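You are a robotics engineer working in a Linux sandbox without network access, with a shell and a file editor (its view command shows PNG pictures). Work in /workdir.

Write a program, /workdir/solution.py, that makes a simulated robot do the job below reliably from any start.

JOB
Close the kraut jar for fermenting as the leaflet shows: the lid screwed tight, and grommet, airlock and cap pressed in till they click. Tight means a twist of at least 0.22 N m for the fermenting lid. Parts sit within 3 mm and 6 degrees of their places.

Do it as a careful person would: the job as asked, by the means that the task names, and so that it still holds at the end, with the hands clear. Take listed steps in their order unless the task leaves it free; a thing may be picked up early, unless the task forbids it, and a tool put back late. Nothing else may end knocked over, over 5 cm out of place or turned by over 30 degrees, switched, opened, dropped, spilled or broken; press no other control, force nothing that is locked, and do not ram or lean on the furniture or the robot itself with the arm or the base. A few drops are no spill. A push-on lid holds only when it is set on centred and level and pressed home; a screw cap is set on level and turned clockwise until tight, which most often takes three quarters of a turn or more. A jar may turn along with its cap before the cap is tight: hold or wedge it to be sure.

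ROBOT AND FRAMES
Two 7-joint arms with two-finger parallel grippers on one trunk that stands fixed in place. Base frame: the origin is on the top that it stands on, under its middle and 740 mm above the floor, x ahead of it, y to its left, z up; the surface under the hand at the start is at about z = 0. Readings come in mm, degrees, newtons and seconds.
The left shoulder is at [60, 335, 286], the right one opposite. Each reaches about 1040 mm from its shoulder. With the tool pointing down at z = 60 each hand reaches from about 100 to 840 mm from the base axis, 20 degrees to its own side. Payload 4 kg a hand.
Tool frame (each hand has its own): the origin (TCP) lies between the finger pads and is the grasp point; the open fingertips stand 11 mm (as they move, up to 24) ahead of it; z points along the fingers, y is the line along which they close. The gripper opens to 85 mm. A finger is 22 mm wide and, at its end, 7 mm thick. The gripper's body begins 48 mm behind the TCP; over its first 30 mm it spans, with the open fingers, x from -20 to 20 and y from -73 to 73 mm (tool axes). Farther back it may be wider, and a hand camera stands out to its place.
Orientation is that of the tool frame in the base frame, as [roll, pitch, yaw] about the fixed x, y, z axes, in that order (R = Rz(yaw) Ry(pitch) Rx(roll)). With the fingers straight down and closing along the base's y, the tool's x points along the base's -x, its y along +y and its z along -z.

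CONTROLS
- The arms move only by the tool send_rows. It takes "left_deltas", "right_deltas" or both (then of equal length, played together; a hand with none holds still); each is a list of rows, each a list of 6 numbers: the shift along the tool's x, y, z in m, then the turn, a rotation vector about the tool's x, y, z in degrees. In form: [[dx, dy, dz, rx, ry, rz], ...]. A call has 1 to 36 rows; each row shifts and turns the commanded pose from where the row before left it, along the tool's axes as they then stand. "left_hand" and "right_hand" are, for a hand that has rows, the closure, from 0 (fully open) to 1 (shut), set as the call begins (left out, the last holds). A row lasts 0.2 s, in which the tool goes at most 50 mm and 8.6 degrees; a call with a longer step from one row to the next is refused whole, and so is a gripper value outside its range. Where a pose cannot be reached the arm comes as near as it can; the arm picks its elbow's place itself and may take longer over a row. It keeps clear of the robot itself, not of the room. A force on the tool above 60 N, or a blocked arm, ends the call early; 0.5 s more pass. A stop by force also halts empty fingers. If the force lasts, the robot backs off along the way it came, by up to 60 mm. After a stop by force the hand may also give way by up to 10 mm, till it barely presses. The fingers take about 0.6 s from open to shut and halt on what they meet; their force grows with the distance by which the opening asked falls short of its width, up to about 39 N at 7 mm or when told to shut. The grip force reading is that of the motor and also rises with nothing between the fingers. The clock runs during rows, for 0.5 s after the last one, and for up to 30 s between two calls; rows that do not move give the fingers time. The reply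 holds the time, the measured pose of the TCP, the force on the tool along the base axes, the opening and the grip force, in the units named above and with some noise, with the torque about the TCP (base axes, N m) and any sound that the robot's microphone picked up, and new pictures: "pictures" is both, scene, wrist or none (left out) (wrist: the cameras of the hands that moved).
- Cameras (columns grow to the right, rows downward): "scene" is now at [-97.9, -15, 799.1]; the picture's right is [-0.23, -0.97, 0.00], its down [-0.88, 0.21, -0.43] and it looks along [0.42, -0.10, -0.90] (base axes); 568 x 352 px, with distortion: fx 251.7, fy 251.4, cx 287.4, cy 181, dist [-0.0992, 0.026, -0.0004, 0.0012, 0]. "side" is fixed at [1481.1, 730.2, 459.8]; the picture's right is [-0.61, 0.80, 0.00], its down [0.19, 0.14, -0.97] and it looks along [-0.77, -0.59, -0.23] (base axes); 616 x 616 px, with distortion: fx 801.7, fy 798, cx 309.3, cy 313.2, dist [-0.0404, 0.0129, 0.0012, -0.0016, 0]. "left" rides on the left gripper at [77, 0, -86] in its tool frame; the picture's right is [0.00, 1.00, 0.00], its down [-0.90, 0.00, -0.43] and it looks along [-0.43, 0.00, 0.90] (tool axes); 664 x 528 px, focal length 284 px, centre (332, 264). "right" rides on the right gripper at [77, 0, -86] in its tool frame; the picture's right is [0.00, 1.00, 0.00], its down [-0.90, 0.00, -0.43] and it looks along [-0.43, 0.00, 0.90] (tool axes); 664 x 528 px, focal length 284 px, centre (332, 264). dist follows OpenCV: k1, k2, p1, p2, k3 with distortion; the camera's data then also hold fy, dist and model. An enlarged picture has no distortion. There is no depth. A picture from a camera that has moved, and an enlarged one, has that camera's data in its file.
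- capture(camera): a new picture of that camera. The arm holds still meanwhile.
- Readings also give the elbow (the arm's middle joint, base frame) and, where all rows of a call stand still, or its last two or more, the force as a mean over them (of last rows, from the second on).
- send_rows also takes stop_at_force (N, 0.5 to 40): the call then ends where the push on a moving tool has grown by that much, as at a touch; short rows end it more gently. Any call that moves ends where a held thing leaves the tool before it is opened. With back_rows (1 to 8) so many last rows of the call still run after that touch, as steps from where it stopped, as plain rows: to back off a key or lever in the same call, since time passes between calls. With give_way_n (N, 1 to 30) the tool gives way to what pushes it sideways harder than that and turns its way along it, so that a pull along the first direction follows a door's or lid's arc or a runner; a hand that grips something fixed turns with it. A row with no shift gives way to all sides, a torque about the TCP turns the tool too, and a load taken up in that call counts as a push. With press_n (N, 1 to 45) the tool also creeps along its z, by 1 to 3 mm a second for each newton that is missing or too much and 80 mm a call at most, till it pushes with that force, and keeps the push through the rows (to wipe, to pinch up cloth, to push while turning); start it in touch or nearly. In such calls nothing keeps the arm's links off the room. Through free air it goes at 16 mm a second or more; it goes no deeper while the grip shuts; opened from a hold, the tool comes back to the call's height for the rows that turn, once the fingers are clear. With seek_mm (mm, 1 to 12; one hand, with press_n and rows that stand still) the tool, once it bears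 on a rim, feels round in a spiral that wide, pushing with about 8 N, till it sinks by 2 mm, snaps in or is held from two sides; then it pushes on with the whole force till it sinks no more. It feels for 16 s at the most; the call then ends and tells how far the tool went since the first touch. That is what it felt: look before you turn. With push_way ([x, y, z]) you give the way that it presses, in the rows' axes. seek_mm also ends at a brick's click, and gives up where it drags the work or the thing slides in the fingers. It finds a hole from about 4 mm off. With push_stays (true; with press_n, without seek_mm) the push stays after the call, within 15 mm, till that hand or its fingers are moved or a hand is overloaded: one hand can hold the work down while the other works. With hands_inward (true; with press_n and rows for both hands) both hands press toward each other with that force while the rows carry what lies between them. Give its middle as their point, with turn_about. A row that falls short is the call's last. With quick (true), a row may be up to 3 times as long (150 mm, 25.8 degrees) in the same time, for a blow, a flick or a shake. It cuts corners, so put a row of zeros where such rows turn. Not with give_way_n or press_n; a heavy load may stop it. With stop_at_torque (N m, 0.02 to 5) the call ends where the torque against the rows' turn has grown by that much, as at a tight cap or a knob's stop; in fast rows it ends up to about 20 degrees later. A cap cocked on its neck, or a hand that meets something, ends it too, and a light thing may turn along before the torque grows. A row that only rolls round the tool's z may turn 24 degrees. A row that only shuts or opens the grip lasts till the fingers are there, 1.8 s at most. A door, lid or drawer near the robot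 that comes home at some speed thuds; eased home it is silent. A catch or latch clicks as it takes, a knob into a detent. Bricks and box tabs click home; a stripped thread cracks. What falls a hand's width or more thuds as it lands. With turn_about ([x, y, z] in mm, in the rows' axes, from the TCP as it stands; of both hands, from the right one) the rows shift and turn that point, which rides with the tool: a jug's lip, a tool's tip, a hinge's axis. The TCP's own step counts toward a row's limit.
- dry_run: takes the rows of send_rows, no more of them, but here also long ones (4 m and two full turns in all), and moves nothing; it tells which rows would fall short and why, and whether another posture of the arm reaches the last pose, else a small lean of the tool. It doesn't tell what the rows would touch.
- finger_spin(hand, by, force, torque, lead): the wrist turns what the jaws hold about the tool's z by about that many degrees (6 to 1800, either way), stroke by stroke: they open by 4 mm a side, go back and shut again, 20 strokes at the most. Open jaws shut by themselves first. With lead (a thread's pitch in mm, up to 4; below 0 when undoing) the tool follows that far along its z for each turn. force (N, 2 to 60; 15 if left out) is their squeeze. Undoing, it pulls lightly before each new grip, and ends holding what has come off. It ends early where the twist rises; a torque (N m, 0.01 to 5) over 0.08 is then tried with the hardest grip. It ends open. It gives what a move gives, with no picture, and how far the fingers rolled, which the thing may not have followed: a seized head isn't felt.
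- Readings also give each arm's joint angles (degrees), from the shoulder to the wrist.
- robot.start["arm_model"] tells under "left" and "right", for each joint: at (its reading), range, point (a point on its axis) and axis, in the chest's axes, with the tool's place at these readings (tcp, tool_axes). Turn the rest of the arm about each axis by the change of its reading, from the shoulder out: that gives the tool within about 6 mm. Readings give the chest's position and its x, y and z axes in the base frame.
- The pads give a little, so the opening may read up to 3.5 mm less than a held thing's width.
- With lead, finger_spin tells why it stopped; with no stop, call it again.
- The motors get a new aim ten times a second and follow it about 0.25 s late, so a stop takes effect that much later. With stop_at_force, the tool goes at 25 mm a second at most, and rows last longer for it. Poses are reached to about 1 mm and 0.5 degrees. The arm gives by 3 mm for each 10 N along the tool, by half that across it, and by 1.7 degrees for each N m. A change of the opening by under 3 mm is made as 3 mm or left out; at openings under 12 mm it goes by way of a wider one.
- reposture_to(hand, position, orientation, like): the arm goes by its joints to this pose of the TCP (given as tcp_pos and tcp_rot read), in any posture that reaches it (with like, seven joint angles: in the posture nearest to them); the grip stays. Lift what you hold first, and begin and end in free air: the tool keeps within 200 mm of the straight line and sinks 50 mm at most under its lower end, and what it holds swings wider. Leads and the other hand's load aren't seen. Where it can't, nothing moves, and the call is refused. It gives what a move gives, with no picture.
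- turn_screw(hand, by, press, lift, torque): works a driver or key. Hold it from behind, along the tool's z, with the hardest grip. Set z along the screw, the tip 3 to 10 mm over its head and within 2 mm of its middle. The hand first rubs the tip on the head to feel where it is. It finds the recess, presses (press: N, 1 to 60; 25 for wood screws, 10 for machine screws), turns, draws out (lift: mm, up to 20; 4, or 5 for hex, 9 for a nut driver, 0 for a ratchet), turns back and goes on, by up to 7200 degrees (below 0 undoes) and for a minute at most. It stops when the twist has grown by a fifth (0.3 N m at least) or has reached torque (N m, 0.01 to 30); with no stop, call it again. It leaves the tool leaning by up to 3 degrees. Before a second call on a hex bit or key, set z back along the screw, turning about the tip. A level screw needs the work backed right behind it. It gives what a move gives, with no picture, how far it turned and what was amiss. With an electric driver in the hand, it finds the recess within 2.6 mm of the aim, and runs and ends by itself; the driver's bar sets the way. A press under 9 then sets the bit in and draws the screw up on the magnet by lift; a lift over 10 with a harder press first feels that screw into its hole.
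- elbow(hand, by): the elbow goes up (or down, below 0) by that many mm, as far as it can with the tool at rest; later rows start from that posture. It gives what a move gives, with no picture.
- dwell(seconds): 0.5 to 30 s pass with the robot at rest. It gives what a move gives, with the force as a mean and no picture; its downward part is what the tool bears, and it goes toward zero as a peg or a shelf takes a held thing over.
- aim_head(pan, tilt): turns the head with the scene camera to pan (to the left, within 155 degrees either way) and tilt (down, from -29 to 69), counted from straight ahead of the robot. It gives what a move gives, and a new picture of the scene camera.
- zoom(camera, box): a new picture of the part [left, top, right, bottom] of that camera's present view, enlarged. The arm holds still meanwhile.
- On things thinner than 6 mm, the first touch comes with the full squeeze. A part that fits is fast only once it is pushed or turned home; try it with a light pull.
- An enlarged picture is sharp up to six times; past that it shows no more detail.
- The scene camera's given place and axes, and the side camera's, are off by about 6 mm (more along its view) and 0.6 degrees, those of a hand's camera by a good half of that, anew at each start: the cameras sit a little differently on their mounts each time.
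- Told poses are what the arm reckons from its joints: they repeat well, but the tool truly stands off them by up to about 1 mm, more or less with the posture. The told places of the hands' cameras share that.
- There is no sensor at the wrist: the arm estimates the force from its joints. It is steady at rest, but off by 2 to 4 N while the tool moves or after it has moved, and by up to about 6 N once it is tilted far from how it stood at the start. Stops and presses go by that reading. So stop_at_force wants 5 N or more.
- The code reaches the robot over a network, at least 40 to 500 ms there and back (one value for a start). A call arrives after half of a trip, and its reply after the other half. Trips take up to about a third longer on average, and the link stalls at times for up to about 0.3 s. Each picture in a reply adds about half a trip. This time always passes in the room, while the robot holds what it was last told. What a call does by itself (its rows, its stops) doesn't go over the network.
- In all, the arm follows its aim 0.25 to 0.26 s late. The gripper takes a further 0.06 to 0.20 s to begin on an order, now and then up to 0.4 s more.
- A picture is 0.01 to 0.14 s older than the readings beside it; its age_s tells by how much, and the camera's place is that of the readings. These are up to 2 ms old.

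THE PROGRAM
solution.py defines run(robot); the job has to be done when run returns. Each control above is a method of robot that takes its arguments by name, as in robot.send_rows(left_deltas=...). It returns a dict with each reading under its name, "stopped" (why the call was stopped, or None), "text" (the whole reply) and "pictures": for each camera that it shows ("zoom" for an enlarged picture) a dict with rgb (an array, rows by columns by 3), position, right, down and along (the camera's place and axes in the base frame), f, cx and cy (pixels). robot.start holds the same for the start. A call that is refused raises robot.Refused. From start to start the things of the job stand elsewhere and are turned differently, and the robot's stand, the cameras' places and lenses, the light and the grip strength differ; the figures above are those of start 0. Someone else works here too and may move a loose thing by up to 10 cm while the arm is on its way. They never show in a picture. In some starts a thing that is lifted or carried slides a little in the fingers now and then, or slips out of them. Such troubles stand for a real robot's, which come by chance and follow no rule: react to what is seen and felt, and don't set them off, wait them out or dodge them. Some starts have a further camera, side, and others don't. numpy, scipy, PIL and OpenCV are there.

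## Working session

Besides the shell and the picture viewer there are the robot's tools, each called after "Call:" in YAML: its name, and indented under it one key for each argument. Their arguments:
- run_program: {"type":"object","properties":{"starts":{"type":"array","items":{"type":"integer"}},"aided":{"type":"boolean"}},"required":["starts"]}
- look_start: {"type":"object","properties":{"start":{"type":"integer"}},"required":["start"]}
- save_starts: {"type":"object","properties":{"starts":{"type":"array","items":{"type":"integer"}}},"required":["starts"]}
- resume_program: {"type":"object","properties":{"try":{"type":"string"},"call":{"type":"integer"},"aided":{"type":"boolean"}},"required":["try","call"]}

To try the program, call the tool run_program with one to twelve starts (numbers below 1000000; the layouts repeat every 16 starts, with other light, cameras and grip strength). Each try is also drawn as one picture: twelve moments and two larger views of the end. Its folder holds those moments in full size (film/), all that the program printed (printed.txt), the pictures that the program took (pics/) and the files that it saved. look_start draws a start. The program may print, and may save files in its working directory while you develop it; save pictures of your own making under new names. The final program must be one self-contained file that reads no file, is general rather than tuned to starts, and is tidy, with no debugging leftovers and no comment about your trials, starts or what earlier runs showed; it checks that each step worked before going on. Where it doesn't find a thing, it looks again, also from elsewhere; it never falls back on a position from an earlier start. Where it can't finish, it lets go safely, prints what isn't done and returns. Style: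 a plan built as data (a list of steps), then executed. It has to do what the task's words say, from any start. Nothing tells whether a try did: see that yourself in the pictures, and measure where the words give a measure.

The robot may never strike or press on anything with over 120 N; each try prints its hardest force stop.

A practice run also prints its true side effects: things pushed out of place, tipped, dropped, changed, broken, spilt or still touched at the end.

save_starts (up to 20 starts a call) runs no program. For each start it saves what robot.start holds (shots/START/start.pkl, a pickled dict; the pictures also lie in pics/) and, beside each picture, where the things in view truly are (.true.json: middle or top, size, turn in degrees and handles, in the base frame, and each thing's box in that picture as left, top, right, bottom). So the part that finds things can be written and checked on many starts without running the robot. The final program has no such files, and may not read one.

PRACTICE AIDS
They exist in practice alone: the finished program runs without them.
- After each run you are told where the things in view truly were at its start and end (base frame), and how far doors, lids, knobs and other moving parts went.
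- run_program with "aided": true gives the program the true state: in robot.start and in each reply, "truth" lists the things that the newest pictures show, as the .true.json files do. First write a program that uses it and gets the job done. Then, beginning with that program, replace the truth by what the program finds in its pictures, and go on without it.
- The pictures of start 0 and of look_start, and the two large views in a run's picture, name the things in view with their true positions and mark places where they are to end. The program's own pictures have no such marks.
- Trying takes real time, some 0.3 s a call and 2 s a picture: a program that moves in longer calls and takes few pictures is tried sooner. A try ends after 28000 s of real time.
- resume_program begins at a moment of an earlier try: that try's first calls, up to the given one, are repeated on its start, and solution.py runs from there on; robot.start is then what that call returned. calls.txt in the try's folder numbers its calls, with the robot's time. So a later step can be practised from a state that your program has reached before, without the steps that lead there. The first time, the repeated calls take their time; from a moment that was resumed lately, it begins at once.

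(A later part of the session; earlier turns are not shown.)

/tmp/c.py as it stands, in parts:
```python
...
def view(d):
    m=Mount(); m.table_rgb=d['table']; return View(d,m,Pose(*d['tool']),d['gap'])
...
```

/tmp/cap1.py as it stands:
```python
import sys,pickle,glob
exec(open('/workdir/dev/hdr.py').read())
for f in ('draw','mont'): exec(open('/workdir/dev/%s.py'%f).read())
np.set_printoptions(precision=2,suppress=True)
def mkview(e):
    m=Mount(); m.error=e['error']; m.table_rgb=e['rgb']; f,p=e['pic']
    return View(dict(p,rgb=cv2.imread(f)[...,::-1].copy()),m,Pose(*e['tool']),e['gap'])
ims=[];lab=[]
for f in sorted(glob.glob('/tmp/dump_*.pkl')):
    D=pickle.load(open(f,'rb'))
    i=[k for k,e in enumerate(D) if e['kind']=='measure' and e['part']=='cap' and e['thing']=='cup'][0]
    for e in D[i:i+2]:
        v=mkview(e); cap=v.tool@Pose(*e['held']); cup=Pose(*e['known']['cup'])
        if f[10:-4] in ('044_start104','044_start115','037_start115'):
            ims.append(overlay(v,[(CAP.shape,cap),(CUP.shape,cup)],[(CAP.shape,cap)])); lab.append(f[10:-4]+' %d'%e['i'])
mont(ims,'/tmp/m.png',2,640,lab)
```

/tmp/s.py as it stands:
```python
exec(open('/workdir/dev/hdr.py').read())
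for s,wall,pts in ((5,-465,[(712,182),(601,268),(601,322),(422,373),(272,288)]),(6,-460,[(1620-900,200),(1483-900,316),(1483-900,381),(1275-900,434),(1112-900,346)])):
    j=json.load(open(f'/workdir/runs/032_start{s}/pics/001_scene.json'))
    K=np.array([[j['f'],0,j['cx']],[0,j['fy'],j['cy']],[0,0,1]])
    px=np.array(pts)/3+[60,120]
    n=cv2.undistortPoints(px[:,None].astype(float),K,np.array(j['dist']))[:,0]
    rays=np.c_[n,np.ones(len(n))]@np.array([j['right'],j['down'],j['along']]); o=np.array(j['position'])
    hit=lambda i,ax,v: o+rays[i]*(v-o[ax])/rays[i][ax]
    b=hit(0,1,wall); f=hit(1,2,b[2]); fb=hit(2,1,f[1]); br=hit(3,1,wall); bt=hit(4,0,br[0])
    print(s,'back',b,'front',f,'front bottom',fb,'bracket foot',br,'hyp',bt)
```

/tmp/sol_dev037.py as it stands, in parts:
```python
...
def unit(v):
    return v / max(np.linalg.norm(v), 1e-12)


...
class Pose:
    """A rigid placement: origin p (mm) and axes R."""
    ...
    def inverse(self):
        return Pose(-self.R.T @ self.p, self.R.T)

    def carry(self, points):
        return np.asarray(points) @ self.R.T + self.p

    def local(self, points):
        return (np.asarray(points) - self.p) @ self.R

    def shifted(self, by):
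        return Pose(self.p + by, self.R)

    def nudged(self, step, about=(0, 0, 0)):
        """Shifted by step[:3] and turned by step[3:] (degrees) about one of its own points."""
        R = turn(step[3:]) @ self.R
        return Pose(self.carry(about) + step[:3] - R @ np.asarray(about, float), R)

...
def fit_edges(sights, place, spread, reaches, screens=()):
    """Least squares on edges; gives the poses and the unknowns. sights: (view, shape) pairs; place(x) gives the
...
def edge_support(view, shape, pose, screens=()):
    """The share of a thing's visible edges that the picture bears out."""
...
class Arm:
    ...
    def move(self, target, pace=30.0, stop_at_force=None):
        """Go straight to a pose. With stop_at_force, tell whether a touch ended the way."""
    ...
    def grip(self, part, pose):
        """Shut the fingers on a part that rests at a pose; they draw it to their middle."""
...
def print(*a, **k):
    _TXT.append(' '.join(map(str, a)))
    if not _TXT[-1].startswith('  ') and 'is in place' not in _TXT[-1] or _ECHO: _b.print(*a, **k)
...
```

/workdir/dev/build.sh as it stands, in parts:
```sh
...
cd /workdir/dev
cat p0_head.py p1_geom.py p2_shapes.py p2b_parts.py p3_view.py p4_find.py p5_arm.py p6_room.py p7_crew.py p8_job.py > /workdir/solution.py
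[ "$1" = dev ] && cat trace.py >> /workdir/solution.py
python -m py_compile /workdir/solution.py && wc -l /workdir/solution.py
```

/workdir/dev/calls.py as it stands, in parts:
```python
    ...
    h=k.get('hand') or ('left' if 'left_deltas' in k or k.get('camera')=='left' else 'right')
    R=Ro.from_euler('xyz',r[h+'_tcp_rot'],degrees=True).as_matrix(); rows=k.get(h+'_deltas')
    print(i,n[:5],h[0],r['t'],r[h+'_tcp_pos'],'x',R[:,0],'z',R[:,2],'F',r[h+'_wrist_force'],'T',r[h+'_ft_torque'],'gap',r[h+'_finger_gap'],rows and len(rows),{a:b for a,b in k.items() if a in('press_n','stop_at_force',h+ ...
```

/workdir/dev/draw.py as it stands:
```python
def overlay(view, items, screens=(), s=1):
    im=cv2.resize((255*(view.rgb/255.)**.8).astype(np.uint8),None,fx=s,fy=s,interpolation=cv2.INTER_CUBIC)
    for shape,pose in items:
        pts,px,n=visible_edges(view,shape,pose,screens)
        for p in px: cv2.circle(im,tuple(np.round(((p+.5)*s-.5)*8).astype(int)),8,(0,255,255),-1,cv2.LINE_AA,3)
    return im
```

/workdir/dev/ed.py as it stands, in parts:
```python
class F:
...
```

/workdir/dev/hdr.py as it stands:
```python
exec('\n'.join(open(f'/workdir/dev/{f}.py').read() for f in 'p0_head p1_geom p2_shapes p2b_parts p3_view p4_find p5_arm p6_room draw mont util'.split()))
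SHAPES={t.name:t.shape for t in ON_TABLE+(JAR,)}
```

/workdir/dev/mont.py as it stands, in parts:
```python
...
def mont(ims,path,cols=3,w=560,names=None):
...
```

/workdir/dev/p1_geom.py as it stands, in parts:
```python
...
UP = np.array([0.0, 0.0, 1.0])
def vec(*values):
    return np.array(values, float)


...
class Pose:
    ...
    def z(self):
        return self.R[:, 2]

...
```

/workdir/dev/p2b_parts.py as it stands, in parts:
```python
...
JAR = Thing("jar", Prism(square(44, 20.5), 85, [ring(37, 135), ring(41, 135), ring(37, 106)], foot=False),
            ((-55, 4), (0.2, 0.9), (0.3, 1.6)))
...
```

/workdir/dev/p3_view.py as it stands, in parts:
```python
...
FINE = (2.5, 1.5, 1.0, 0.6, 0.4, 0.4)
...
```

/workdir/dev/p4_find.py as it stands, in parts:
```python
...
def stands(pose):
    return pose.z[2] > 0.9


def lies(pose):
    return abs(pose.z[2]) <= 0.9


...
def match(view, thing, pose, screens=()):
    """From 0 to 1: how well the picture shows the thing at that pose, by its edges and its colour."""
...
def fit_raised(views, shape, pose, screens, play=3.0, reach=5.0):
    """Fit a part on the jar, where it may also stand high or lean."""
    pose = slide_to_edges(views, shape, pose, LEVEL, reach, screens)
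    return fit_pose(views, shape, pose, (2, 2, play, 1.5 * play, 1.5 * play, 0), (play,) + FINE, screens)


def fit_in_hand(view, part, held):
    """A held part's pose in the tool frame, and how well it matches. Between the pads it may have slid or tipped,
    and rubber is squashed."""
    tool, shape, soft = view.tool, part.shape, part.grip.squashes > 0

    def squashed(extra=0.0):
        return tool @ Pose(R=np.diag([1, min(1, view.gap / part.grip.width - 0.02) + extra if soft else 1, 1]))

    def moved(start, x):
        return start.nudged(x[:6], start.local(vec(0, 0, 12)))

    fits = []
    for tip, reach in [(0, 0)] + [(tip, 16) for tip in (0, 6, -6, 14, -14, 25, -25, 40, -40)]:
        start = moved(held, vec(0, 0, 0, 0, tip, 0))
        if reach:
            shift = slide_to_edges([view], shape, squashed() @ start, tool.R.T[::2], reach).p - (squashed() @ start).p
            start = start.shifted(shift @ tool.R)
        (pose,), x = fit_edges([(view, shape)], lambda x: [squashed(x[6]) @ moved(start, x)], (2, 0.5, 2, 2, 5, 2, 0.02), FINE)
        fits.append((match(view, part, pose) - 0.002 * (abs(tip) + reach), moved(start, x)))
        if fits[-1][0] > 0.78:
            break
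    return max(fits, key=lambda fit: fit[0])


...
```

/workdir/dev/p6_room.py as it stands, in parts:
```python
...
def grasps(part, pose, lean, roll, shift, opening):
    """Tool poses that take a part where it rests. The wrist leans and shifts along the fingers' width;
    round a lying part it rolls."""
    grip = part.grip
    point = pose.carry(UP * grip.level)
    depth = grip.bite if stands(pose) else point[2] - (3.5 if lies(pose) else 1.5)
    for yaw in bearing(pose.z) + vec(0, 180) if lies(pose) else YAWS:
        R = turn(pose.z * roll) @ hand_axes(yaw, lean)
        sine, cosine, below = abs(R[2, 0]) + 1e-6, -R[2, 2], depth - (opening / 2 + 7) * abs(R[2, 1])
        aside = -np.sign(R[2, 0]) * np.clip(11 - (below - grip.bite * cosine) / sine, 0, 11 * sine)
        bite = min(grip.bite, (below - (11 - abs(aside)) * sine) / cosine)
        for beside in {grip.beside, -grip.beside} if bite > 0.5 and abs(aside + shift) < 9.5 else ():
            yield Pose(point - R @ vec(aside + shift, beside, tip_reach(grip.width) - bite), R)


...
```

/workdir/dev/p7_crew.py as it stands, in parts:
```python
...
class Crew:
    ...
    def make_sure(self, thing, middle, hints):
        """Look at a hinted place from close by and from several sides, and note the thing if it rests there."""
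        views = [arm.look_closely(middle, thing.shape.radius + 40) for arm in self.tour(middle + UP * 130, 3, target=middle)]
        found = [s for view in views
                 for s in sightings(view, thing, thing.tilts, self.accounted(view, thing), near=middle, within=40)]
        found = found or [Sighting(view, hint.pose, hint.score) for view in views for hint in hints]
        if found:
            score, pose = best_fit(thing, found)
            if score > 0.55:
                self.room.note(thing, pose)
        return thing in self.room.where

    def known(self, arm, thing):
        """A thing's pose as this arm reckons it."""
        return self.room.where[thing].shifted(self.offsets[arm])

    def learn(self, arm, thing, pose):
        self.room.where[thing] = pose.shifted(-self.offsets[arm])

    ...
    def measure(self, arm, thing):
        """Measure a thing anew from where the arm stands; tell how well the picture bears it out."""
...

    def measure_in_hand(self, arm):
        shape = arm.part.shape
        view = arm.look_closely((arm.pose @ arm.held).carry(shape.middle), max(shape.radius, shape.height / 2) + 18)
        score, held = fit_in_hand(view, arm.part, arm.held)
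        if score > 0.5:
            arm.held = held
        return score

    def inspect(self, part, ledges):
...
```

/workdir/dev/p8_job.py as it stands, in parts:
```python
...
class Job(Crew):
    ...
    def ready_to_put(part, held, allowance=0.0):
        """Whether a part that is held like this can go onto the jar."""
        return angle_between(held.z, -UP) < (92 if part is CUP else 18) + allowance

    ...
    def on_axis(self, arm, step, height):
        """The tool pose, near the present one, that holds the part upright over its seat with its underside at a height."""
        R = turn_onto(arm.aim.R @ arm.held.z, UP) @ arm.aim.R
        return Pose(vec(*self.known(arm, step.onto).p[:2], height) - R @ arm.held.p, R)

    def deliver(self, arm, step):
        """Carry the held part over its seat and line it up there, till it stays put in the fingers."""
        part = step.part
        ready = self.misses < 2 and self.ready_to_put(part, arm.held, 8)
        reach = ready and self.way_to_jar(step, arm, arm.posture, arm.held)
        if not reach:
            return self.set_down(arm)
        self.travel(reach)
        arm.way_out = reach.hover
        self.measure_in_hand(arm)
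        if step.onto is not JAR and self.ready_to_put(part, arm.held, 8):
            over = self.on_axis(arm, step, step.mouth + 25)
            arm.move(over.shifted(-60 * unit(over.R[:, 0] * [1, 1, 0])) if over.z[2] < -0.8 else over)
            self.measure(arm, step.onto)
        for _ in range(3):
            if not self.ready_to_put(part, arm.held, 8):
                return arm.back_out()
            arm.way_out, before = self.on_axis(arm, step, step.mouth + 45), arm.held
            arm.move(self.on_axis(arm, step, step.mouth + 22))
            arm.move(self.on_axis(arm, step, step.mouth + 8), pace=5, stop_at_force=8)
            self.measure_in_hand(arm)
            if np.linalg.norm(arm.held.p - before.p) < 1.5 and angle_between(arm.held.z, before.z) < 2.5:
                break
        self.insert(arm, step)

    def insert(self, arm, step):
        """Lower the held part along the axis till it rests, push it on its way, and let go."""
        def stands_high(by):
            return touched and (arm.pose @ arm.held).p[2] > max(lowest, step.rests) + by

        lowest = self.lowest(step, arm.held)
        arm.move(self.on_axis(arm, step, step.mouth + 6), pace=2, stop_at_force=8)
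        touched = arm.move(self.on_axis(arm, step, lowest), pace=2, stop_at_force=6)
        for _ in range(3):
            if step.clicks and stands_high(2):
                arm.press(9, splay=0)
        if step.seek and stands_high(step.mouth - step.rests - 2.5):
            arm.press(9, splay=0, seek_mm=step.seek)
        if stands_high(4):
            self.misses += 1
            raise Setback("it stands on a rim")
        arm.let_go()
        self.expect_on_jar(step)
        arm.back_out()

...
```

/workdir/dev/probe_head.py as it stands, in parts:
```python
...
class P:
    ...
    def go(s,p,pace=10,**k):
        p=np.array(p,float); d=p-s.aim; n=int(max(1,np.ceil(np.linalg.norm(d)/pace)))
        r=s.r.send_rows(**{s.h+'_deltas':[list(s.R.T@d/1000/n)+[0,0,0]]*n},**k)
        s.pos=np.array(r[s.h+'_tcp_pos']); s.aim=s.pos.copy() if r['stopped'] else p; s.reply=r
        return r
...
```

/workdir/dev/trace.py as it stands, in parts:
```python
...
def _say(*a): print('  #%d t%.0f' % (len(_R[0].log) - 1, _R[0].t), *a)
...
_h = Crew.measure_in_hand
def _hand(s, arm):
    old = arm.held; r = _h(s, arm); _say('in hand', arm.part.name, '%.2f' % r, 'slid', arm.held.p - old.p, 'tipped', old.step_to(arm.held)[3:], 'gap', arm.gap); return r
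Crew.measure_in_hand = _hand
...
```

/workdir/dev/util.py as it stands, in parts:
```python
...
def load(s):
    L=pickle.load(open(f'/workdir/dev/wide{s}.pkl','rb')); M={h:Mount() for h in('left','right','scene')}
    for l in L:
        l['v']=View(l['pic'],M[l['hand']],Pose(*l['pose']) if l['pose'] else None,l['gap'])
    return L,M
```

View /tmp/m.png

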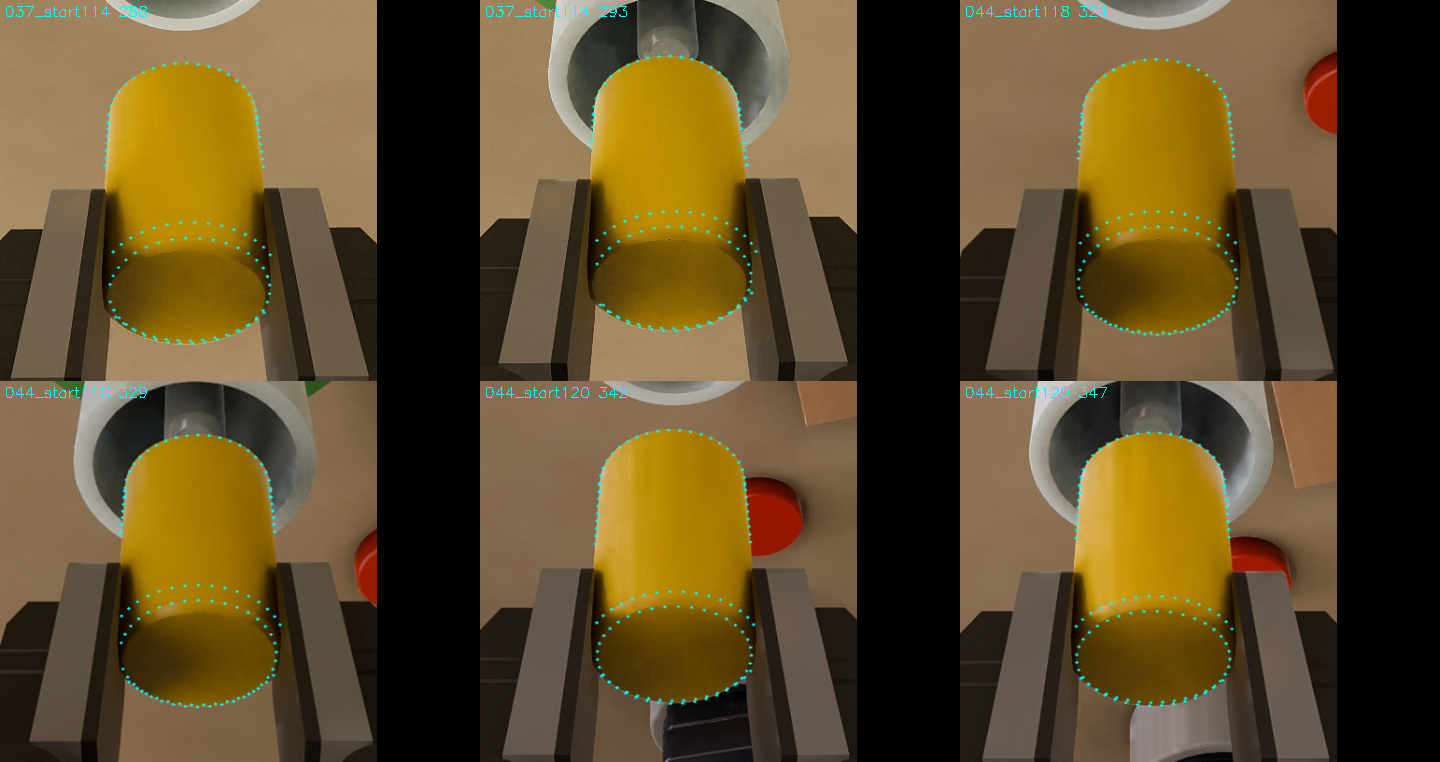

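```bash
cd /workdir/dev
cat > /tmp/h1.py <<'E'
exec(open('/tmp/cap1.py').read().split('ims=[]')[0])
np.set_printoptions(precision=1,suppress=True,sign=' ',floatmode='fixed')
T={t.name:t for t in ON_TABLE+(JAR,LEAFLET)}
def fit1(view,part,held,spread):
    tool, shape, soft = view.tool, part.shape, part.grip.squashes > 0
    def squashed(extra=0.0):
        return tool @ Pose(R=np.diag([1, min(1, view.gap / part.grip.width - 0.02) + extra if soft else 1, 1]))
    def moved(start, x): return start.nudged(x[:6], start.local(vec(0, 0, 12)))
    (pose,), x = fit_edges([(view, shape)], lambda x: [squashed(x[6]) @ moved(held, x)], spread, FINE)
    return match(view,part,pose),moved(held,x),x
for name in sys.argv[1:]:
  part=T[name]; print(name)
  for f in sorted(glob.glob('/tmp/dump_*.pkl')):
    D=pickle.load(open(f,'rb')); L=pickle.load(open('/workdir/runs/%s/rec.pkl'%f[10:-4],'rb'))
    js=[k for k,e in enumerate(D) if e['kind']=='hand' and e['part']==name and D[k-1]['kind']=='measure' and D[k-1]['thing']==name]
    j=js[-1]; m=D[j-1]; h=m['side']; i=next(i for i in range(m['i'],m['i']+9) if L[i][1].get(h+'_hand')==1.0); r=L[i][2]
    tool=Pose(r[h+'_tcp_pos'],Rotation.from_euler('xyz',r[h+'_tcp_rot'],degrees=True).as_matrix())
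    held=tool.inverse()@Pose(*m['known'][name]); aside=held.carry(UP*part.grip.level)[1]; held=held.shifted(vec(0,np.sign(aside)*part.grip.beside-aside,0))
    out=''
    v=mkview(D[j])
    for spread in ((2,.5,.03,.03,.03,.03,.02),(2,.5,2,2,5,2,.02)):
        s,p,x=fit1(v,part,held,spread); out+=' | %.2f %s'%(s,x[:3] if spread[2]<1 else x[:6])
    print(' ',f[10:-4].replace('_start',' ').ljust(7),out)
E
python /tmp/h1.py bell cap grommet
```

```text
bell
  037 103  | 0.92 [ 0.2  0.4  0.0] | 0.94 [-0.2  0.4  0.9 -0.0 -0.3  0.0]
  037 104  | 0.94 [-0.1  0.9  0.0] | 0.94 [-0.5  0.6  1.0 -0.3 -0.0  0.2]
  037 106  | 0.69 [ 0.9  0.7  0.0] | 0.91 [-0.6  0.9  1.8 -0.3 -0.3  0.0]
  037 112  | 0.93 [ 0.1 -1.3  0.0] | 0.93 [ 0.2 -1.1  0.1  0.5 -0.5 -0.2]
  037 113  | 0.92 [ 1.0 -0.9  0.0] | 0.92 [ 0.3 -0.6  1.0  0.6  0.6 -0.2]
  037 114  | 0.85 [-1.1 -0.7 -0.0] | 0.91 [ 1.4 -0.2 -3.9  0.8 -2.3 -0.2]
  037 115  | 0.80 [-0.2  0.2  0.0] | 0.92 [-0.4  0.2  0.5  0.3 -1.2  0.0]
  037 99   | 0.82 [-0.3  1.0  0.0] | 0.93 [-1.0  0.5  0.9 -1.2 -0.4  0.4]
  044 104  | 0.97 [-0.2  0.5 -0.0] | 0.96 [-0.3  0.4  0.1 -0.2  0.0  0.1]
  044 115  | 0.66 [ 0.4  1.1  0.0] | 0.90 [-1.4  0.8  2.3 -1.1 -0.7  0.5]
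  044 116  | 0.89 [ 0.4  1.0  0.0] | 0.90 [-0.4  1.0  1.2 -0.1  0.5  0.2]
  044 117  | 0.95 [ 0.5 -0.5  0.0] | 0.98 [-0.5 -0.6  1.6 -0.1  0.4 -0.0]
  044 118  | 0.89 [-1.6 -0.3 -0.0] | 0.85 [ 1.3 -0.1 -2.6  0.1 -3.3 -0.0]
  044 119  | 0.88 [ 0.7  0.2  0.0] | 0.91 [ 0.1  0.3  1.2 -0.0 -0.7  0.0]
  044 120  | 0.97 [ 0.5 -0.0  0.0] | 0.95 [ 0.5  0.1  0.1  0.2 -0.2 -0.0]
cap
  037 103  | 0.92 [-0.1  0.8 -0.0] | 0.91 [-0.1  0.7 -0.1 -0.3  0.0 -0.0]
  037 104  | 0.75 [ 0.5 -1.0  0.0] | 0.93 [-0.3 -0.9  1.5 -0.4  0.2 -0.1]
  037 106  | 0.87 [-0.3  1.1  0.0] | 0.92 [-1.1  0.9  1.3 -0.5 -1.0  0.0]
  037 112  | 0.76 [-0.3 -0.4 -0.0] | 0.94 [ 0.2 -0.5 -0.7  0.2 -0.8  0.0]
  037 113  | 0.96 [-0.3  0.3 -0.0] | 0.96 [-0.1  0.3 -0.3  0.1  0.1  0.0]
  037 114  | 0.89 [ 0.1 -0.3 -0.0] | 0.95 [ 0.4 -0.4 -0.5 -0.0 -0.3  0.0]
  037 115  | 0.77 [ 1.1  1.1  0.0] | 0.89 [-0.2  0.8  1.6 -0.7  0.2 -0.0]
  037 99   | 0.94 [ 0.1 -0.5  0.0] | 0.93 [-0.2 -0.5  0.5  0.1 -0.5 -0.1]
  044 104  | 0.74 [ 0.8 -0.9  0.0] | 0.94 [ 0.1 -0.8  1.4 -0.6  0.4 -0.0]
  044 115  | 0.80 [ 0.6  0.1  0.0] | 0.91 [-0.4  0.1  1.0  0.1  0.1 -0.0]
  044 116  | 0.92 [-0.3  1.3  0.0] | 0.94 [-0.9  1.2  0.9 -0.3  0.0 -0.1]
  044 117  | 0.92 [ 0.9 -0.5  0.0] | 0.90 [ 0.5 -0.4  0.6  0.2 -0.5 -0.0]
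  044 118  | 0.91 [-0.3 -0.5  0.0] | 0.89 [-0.5 -0.5  0.3  0.3 -0.1  0.0]
  044 119  | 0.63 [-1.1 -0.2 -0.0] | 0.85 [-0.3  0.6 -2.0 -0.9 -1.4 -0.0]
  044 120  | 0.70 [-0.1 -0.7  0.0] | 0.94 [-0.8 -0.8  1.6  0.9  0.0 -0.4]
grommet
  037 103  | 0.85 [ 0.2  1.6  0.0] | 0.86 [ 0.3  1.2 -0.7 -1.8  2.1  0.1]
  037 104  | 0.83 [ 0.1  0.5  0.0] | 0.80 [-0.5  0.6  0.8  0.4  0.1  0.0]
  037 106  | 0.79 [ 0.5  0.3  0.0] | 0.85 [-0.8  0.4  2.2  0.2  0.4 -0.1]
  037 112  | 0.93 [ 0.6 -0.7  0.0] | 0.84 [ 0.0 -0.6  0.7 -0.0 -0.0 -0.0]
  037 113  | 0.87 [ 0.6  1.3  0.0] | 0.85 [-0.9  1.2  2.2 -0.3 -0.6  0.1]
  037 114  | 0.92 [ 0.9 -0.2  0.0] | 0.91 [ 0.3 -0.3  0.9 -0.3 -0.3  0.0]
  037 115  | 0.52 [ 0.3  0.7 -0.0] | 0.75 [-0.7  1.0  1.7 -4.1  0.3  1.1]
  037 99   | 0.90 [ 0.1  0.9  0.0] | 0.90 [-0.5  0.7  0.9 -0.6  0.4  0.1]
  044 104  | 0.84 [-0.0  0.5  0.0] | 0.90 [-0.2  0.5  0.1 -0.0  0.6 -0.0]
  044 115  | 0.72 [ 0.1  1.9  0.0] | 0.81 [-1.6  1.1  2.4 -3.3  2.0  1.0]
  044 116  | 0.80 [ 0.4  0.4 -0.0] | 0.80 [-0.2  0.3  1.0 -0.8  0.3 -0.1]
  044 117  | 0.88 [ 1.3 -1.2  0.0] | 0.82 [-0.0 -1.0  1.5  1.0  0.7  0.1]
  044 118  | 0.88 [ 0.1 -0.8  0.0] | 0.88 [-1.2 -0.6  1.5  0.5  0.3  0.1]
  044 119  | 0.86 [-0.7  1.4  0.0] | 0.83 [-1.3  1.2  0.6 -2.1  1.8  0.1]
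  044 120  | 0.85 [ 0.3 -0.6  0.0] | 0.85 [-0.7 -0.6  1.3  0.2  0.3  0.0]
```

```bash
cd /workdir/dev; sed -i 's/for spread in ((2,.5,.03,.03,.03,.03,.02),(2,.5,2,2,5,2,.02))/for spread in ((2,.5,.99,.03,.03,.03,.02),(2,.5,2,2,5,2,.02))/' /tmp/h1.py; python /tmp/h1.py bell cup lid seal | awk 'NF<3 || NR%1==0' | cut -c1-100
```

```text
bell
  037 103  | 0.94 [-0.3  0.4  1.0] | 0.94 [-0.2  0.4  0.9 -0.0 -0.3  0.0]
  037 104  | 0.95 [-0.4  0.8  0.8] | 0.94 [-0.5  0.6  1.0 -0.3 -0.0  0.2]
  037 106  | 0.84 [-0.8  1.0  1.9] | 0.91 [-0.6  0.9  1.8 -0.3 -0.3  0.0]
  037 112  | 0.93 [ 0.0 -1.3  0.2] | 0.93 [ 0.2 -1.1  0.1  0.5 -0.5 -0.2]
  037 113  | 0.89 [ 0.8 -0.8  0.4] | 0.92 [ 0.3 -0.6  1.0  0.6  0.6 -0.2]
  037 114  | 0.85 [-1.0 -0.7 -0.3] | 0.91 [ 1.4 -0.2 -3.9  0.8 -2.3 -0.2]
  037 115  | 0.91 [-1.3  0.1  1.2] | 0.92 [-0.4  0.2  0.5  0.3 -1.2  0.0]
  037 99   | 0.94 [-1.5  1.2  1.6] | 0.93 [-1.0  0.5  0.9 -1.2 -0.4  0.4]
  044 104  | 0.96 [-0.2  0.5 -0.1] | 0.96 [-0.3  0.4  0.1 -0.2  0.0  0.1]
  044 115  | 0.90 [-1.8  1.4  2.7] | 0.90 [-1.4  0.8  2.3 -1.1 -0.7  0.5]
  044 116  | 0.92 [-0.0  1.0  0.8] | 0.90 [-0.4  1.0  1.2 -0.1  0.5  0.2]
  044 117  | 0.97 [-0.1 -0.6  1.2] | 0.98 [-0.5 -0.6  1.6 -0.1  0.4 -0.0]
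  044 118  | 0.86 [-0.9 -0.3 -0.8] | 0.85 [ 1.3 -0.1 -2.6  0.1 -3.3 -0.0]
  044 119  | 0.92 [-0.2  0.4  1.4] | 0.91 [ 0.1  0.3  1.2 -0.0 -0.7  0.0]
  044 120  | 0.93 [ 0.4 -0.0  0.1] | 0.95 [ 0.5  0.1  0.1  0.2 -0.2 -0.0]
cup
  037 103  | 0.82 [ 0.9 -0.5 -1.5] | 0.82 [ 0.7 -0.4 -1.5 -0.1 -0.5 -0.2]
  037 104  | 0.62 [ 1.0  0.9 -0.2] | 0.68 [ 1.0  0.9 -0.2 -0.0 -0.4 -0.1]
  037 106  | 0.77 [ 0.2 -1.1  0.2] | 0.88 [ 0.1 -1.1  0.4 -0.1 -0.7  0.1]
  037 112  | 0.36 [-0.8 -0.3  0.1] | 0.69 [-1.0 -0.7 -1.6 -0.2 -2.1 -0.0]
  037 113  | 0.77 [-0.2 -0.1  0.2] | 0.87 [-0.3 -0.1  0.4  0.1 -0.7 -0.1]
  037 114  | 0.47 [ 0.3  0.1 -2.1] | 0.71 [ 0.5  0.1 -2.5  0.0 -2.1 -0.3]
  037 115  | 0.87 [-0.5  0.1  0.2] | 0.89 [-0.5  0.1  0.2  0.2 -0.0  0.0]
  037 99   | 0.75 [-0.1 -0.3  0.0] | 0.89 [-0.2 -0.1  0.2 -0.0 -0.4 -0.7]
  044 104  | 0.82 [ 0.7  1.2  0.2] | 0.85 [ 0.7  1.2  0.3  0.1 -0.4 -0.2]
  044 115  | 0.86 [ 0.2 -0.3 -0.7] | 0.86 [ 0.2 -0.3 -0.7 -0.1 -0.0 -0.0]
  044 116  | 0.70 [-0.2  0.0  0.1] | 0.90 [-0.2  0.2  0.2  0.0 -0.4 -1.0]
  044 117  | 0.91 [ 1.1  0.3  1.8] | 0.91 [ 1.0  0.3  1.8  0.1 -0.3  0.2]
  044 118  | 0.47 [ 1.2  0.9  0.3] | 0.50 [ 1.0  0.9  0.5  0.2 -0.7 -0.1]
  044 119  | 0.67 [ 1.8 -0.4 -2.8] | 0.85 [ 1.8 -0.4 -2.4 -0.1 -3.0  0.1]
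  044 120  | 0.83 [-0.2  1.1  0.4] | 0.93 [-0.4  1.1  0.7  0.2 -0.7 -0.0]
lid
  037 103  | 0.84 [-0.0  0.8  0.3] | 0.84 [-0.0  0.8  0.3  0.1  0.0 -0.4]
  037 104  | 0.88 [ 0.1  0.3  0.7] | 0.88 [ 0.0  0.3  0.7  0.2  0.0  0.0]
  037 106  | 0.83 [-0.1  0.6  2.0] | 0.84 [-0.1  0.7  2.0  0.1  0.2 -0.0]
  037 112  | 0.90 [-0.1 -0.2 -0.3] | 0.90 [-0.1 -0.1 -0.4  0.1  0.1  0.0]
  037 113  | 0.92 [-0.2  0.4  0.6] | 0.93 [-0.2  0.4  0.5  0.1  0.1 -0.0]
  037 114  | 0.91 [ 0.7 -0.5  0.1] | 0.91 [ 0.7 -0.4  0.1  0.1  0.0 -0.0]
  037 115  | 0.76 [-0.8  0.1  0.5] | 0.82 [-1.0  0.3  1.0  1.1 -0.0  0.2]
  037 99   | 0.88 [ 0.1 -1.3  1.3] | 0.86 [ 0.1 -1.3  1.4 -0.2  0.0  0.6]
  044 104  | 0.88 [ 0.0  0.1  0.1] | 0.89 [ 0.0  0.1  0.1  0.0 -0.1 -0.0]
  044 115  | 0.89 [-0.2  0.1  1.4] | 0.89 [-0.3  0.1  1.4  0.2  0.2  0.0]
  044 116  | 0.86 [-0.3  0.8  0.8] | 0.85 [-0.4  0.7  0.9 -0.2 -0.0 -0.4]
  044 117  | 0.39 [-0.6 -0.4  0.7] | 0.45 [-0.4 -0.5  1.2  1.2  1.5  0.0]
  044 118  | 0.91 [ 0.4 -0.2  1.1] | 0.91 [ 0.3 -0.2  1.1 -0.0  0.2  0.1]
  044 119  | 0.86 [-0.6  0.5  1.8] | 0.87 [-0.6  0.5  1.8  0.3  0.1 -0.2]
  044 120  | 0.83 [ 0.2  0.0  0.2] | 0.82 [ 0.2  0.0  0.1  0.0  0.1 -0.0]
seal
  037 103  | 0.84 [-0.5  0.3  0.5] | 0.85 [-0.3  0.3  0.5  0.0 -0.2  0.2]
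  037 104  | 0.88 [-1.4  0.1  1.1] | 0.88 [-1.0  0.1  1.3  0.1 -0.1 -0.6]
  037 106  | 0.90 [-1.0  0.4  0.8] | 0.90 [-0.8  0.5  1.3 -0.3 -0.3  0.5]
  037 112  | 0.52 [ 0.2  0.3  1.3] | 0.76 [ 0.2  0.5 -1.2  2.8 -0.3 -0.0]
  037 113  | 0.86 [-0.4  0.2  0.4] | 0.86 [-0.3  0.1  0.4 -0.1 -0.3 -0.2]
  037 114  | 0.87 [-2.5  0.2 -0.3] | 0.83 [-1.8  0.1 -0.2 -0.0 -0.5 -1.2]
  037 115  | 0.86 [-0.3 -0.1  1.4] | 0.83 [-0.3 -0.1  1.7  0.2 -0.8 -0.1]
  037 99   | 0.84 [ 0.0 -0.7  0.7] | 0.84 [-0.1 -0.7  0.9 -0.1 -0.1 -0.1]
  044 104  | 0.89 [-2.0  0.3  1.6] | 0.87 [-1.5  0.3  1.8  0.2 -0.1 -1.0]
  044 115  | 0.88 [-1.7  0.3  2.4] | 0.83 [-1.3  0.2  2.6  0.0 -0.7 -0.8]
  044 116  | 0.72 [-0.6  0.1  3.3] | 0.88 [-0.2 -0.0  0.6 -2.0 -0.3 -0.1]
  044 117  | 0.90 [ 1.5 -1.0  0.2] | 0.89 [ 1.1 -1.0  0.4  0.1 -0.1  0.6]
  044 118  | 0.88 [-0.6 -0.7 -0.2] | 0.88 [-0.5 -0.7 -0.0  0.0 -0.2 -0.3]
  044 119  | 0.89 [-0.7  0.7  0.9] | 0.88 [-0.6  0.7  1.4 -0.2 -0.3  0.4]
  044 120  | 0.84 [-1.1  0.3  1.1] | 0.83 [-0.8  0.2  1.3  0.1 -0.2 -0.5]
```

```bash
cd /workdir/dev; cat > /tmp/b2.py <<'E'
exec(open('/tmp/cap1.py').read().split('ims=[]')[0])
T={t.name:t for t in ON_TABLE+(JAR,LEAFLET)}
ims=[];lab=[]
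for f in sorted(glob.glob('/tmp/dump_*.pkl')):
    for e in pickle.load(open(f,'rb')):
        if e['score']<0.62:
            print(f[10:-4],e['i'],e['kind'],e['thing'],'%.2f'%e['score'])
            if e['kind']=='hand' or e['thing'] in e['known']:
                v=mkview(e); p=v.tool@Pose(*e['held']) if e['kind']=='hand' else Pose(*e['known'][e['thing']])
                ims.append(overlay(v,[(T[e['thing']].shape,p)])); lab.append('%s %d %s %.2f'%(f[10:-4],e['i'],e['thing'],e['score']))
mont(ims[:16],'/tmp/m.png',4,380,lab)
E
python /tmp/b2.py
```

```text
037_start103 104 measure seal 0.02
037_start104 240 hand cup 0.55
037_start106 166 measure lid 0.59
037_start115 71 measure weight 0.51
037_start99 205 measure grommet 0.00
044_start115 288 measure bell 0.56
044_start118 78 measure weight 0.07
044_start118 280 hand cup 0.50
044_start118 285 hand cup 0.51
044_start120 198 measure lid 0.12
```

View /tmp/m.png

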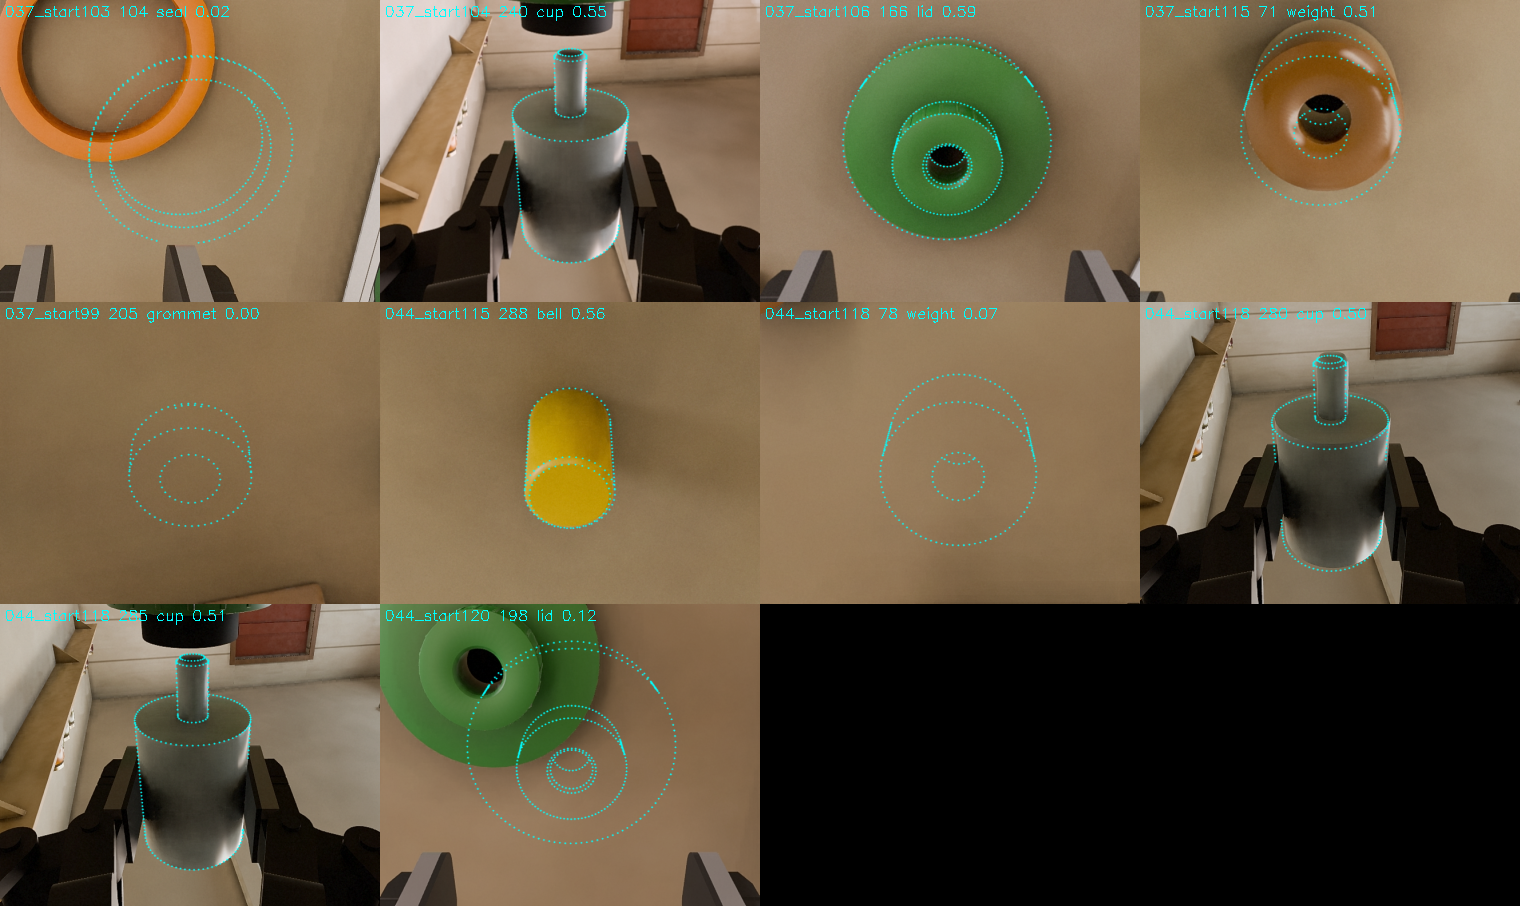

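```bash
cd /workdir/dev; python - <<'E'
from ed import F
r=F('p4_find.py')
r('''    fits = []
    for tip, reach in [(0, 0)] + [(tip, 16) for tip in (0, 6, -6, 14, -14, 25, -25, 40, -40)]:
        start = moved(held, vec(0, 0, 0, 0, tip, 0))
''','''    fits, shifted, loose = [], (2, 0.5, 1, 0.03, 0.03, 0.03, 0.02), (2, 0.5, 2, 2, 5, 2, 0.02)
    guesses = [(0, 0, shifted), (0, 0, loose)] + [(tip, 16, loose) for tip in (0, 6, -6, 14, -14, 25, -25, 40, -40)]
    for tip, reach, spread in guesses:
        start = moved(held, vec(0, 0, 0, 0, tip, 0))
''')
r('''moved(start, x)], (2, 0.5, 2, 2, 5, 2, 0.02), FINE)
        fits.append((match(view, part, pose) - 0.002 * (abs(tip) + reach), moved(start, x)))
''','''moved(start, x)], spread, FINE)
        score = (match(view, part, pose) + edge_support(view, shape, pose)) / 2
        fits.append((score - 0.002 * (abs(tip) + reach), moved(start, x)))
''')
r=F('p7_crew.py')
r('''    def measure_in_hand(self, arm):
        shape = arm.part.shape
''','''    def measure_in_hand(self, arm, seat=None):
        """Measure the held part anew. A seat under it is fitted to the same picture, so that both share its errors."""
        shape = arm.part.shape
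''')
r('''        if score > 0.5:
            arm.held = held
        return score
''','''        if score > 0.55:
            arm.held = held
        if seat is not None:
            screens = self.screens(arm, seat)
            fit = fit_raised([view], seat.shape, self.known(arm, seat), screens, play=0.02, reach=3)
            if edge_support(view, seat.shape, fit, screens) > 0.72:
                self.learn(arm, seat, fit)
        return score
''')
r=F('p8_job.py')
r('''        return Pose(vec(*self.known(arm, step.onto).p[:2], height) - R @ arm.held.p, R)
''','''        seat = self.known(arm, step.onto).carry(UP * step.onto.shape.height)
        return Pose(vec(*seat[:2], height) - R @ arm.held.p, R)
''')
r("ready = self.misses < 2 and","ready = self.misses < 4 and")
r('''        if step.onto is not JAR and self.ready_to_put(part, arm.held, 8):
            over = self.on_axis(arm, step, step.mouth + 25)
            arm.move(over.shifted(-60 * unit(over.R[:, 0] * [1, 1, 0])) if over.z[2] < -0.8 else over)
            self.measure(arm, step.onto)
''','''        from_above = step.onto is not JAR and reach.tool.z[2] < -0.8
        if step.onto is not JAR and self.ready_to_put(part, arm.held, 8):
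            over = self.on_axis(arm, step, step.mouth + 25)
            arm.move(over.shifted(-60 * unit(over.R[:, 0] * [1, 1, 0])) if from_above else over)
            self.measure(arm, step.onto)
''')
r('''            self.measure_in_hand(arm)
            if np.linalg''','''            self.measure_in_hand(arm, step.onto if from_above else None)
            if np.linalg''')
r('''            if step.clicks and stands_high(2):
''','''            if step.clicks and (step.seek or self.misses > 1) and stands_high(2):
''')
r=F('p6_room.py')
r('''    depth = grip.bite if stands(pose) else point[2] - (3.5 if lies(pose) else 1.5)
''','''    depth = grip.bite if stands(pose) else point[2] - (3.5 if lies(pose) else 1.5)
    full = max(grip.bite, 7) if lies(pose) else grip.bite
''')
r("(below - grip.bite * cosine)","(below - full * cosine)")
r("bite = min(grip.bite, (below","bite = min(full, (below")
r=F('trace.py')
r('''def _hand(s, arm):
    old = arm.held; r = _h(s, arm); _say(''','''def _hand(s, arm, seat=None):
    old = arm.held; was = seat and s.known(arm, seat).p; r = _h(s, arm, seat); _say(''')
r("'gap', arm.gap); return r","'gap', arm.gap, *(('seat', s.known(arm, seat).p - was) if seat else ())); return r")
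E
./build.sh dev; cat t9.py | head -60
```

```text
1969 /workdir/solution.py
"""t9.py seed layouts.. : survey reachability + planner coverage for moved / toppled parts"""
src=open('/workdir/dev/t8.py').read().split("if __name__")[0]; exec(src)
rng=np.random.default_rng(int(sys.argv[1])); MODE=sys.argv[2]
for s in map(int,sys.argv[3:]):
    if MODE=='survey':
        out=[]
        for k in range(4):
            job=Job(Fake(s)); room=job.room; J=vec(*truth(s)['jar']['centre'][:2],0)+vec(*rng.uniform(-22,22,2),0)
            for a in job.arms: setq(a,room.parking(a)); room.marks.append(a.chain.place([room.aloft(a,470,20)])[2][0].p[:2])
            room.note(JAR,Pose(J)); n=[]
            def travel(r):
                if r.arm is not job.active:
                    if not room.route(job.active,job.active.posture,room.parking(job.active),hand_cloud(85)): n.append('NOPARK')
                    setq(job.active,room.parking(job.active))
                job.active=r.arm; setq(r.arm,r.posture)
            job.travel=travel
            for a in job.arms: n.append(len(list(job.round_the_jar(a,380,(-135,-45,45,135)))))
            T=truth(s)
            if 'leaflet' in T: t=T['leaflet']; room.note(LEAFLET,Pose([*t['centre'][:2],0],turn([0,0,t['yaw']]))@Pose((0,-95,0)))
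            for a in job.arms[::-1]: n.append(len(list(job.round_the_jar(a,220,(135,15,-105) if a is job.arms[1] else (-105,15,135)))))
            out.append(''.join(map(str,n)))
        print(s,out,flush=True); continue
    for step in PLAN[1:2]+PLAN[3:4]+PLAN[4:]:
        if MODE=='toppled' and 90 not in step.part.tilts: continue
        job=build(s); room=job.room; th=step.part
        for st in PLAN:
            if st.part is th: break
            if st.part not in room.stack: room.where[st.part]=Pose(room.where[JAR].p+UP*st.home); room.stack.append(st.part)
        old=room.where[th].carry(th.shape.middle); solids=[x for t,p in room.where.items() if t is not th for x in solids_of(t,p)]+HEAD_POLE
        tilt=th.tilts[0] if MODE=='moved' else th.tilts[rng.integers(1,len(th.tilts))]
        while True:
            pose=th.shape.resting(old+heading(rng.uniform(0,360))*rng.uniform(30,100),tilt,rng.uniform(0,360))
            if clearance(solids,pose.carry(th.shape.skin))>4 and pose.p[0]>60 and np.hypot(*pose.p[:2])<880: break
        room.note(th,pose); log=[]; t0=time.time()
        ok=simulate(job,step,log)
        if not ok or 'NO' in ' '.join(log) or MODE=='toppled': print(s,th.name,'tilt',tilt,pose.carry(th.shape.middle).round(),'jar',room.where[JAR].p[:2],'%.0fs'%(time.time()-t0),' '.join(log),flush=True)
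```

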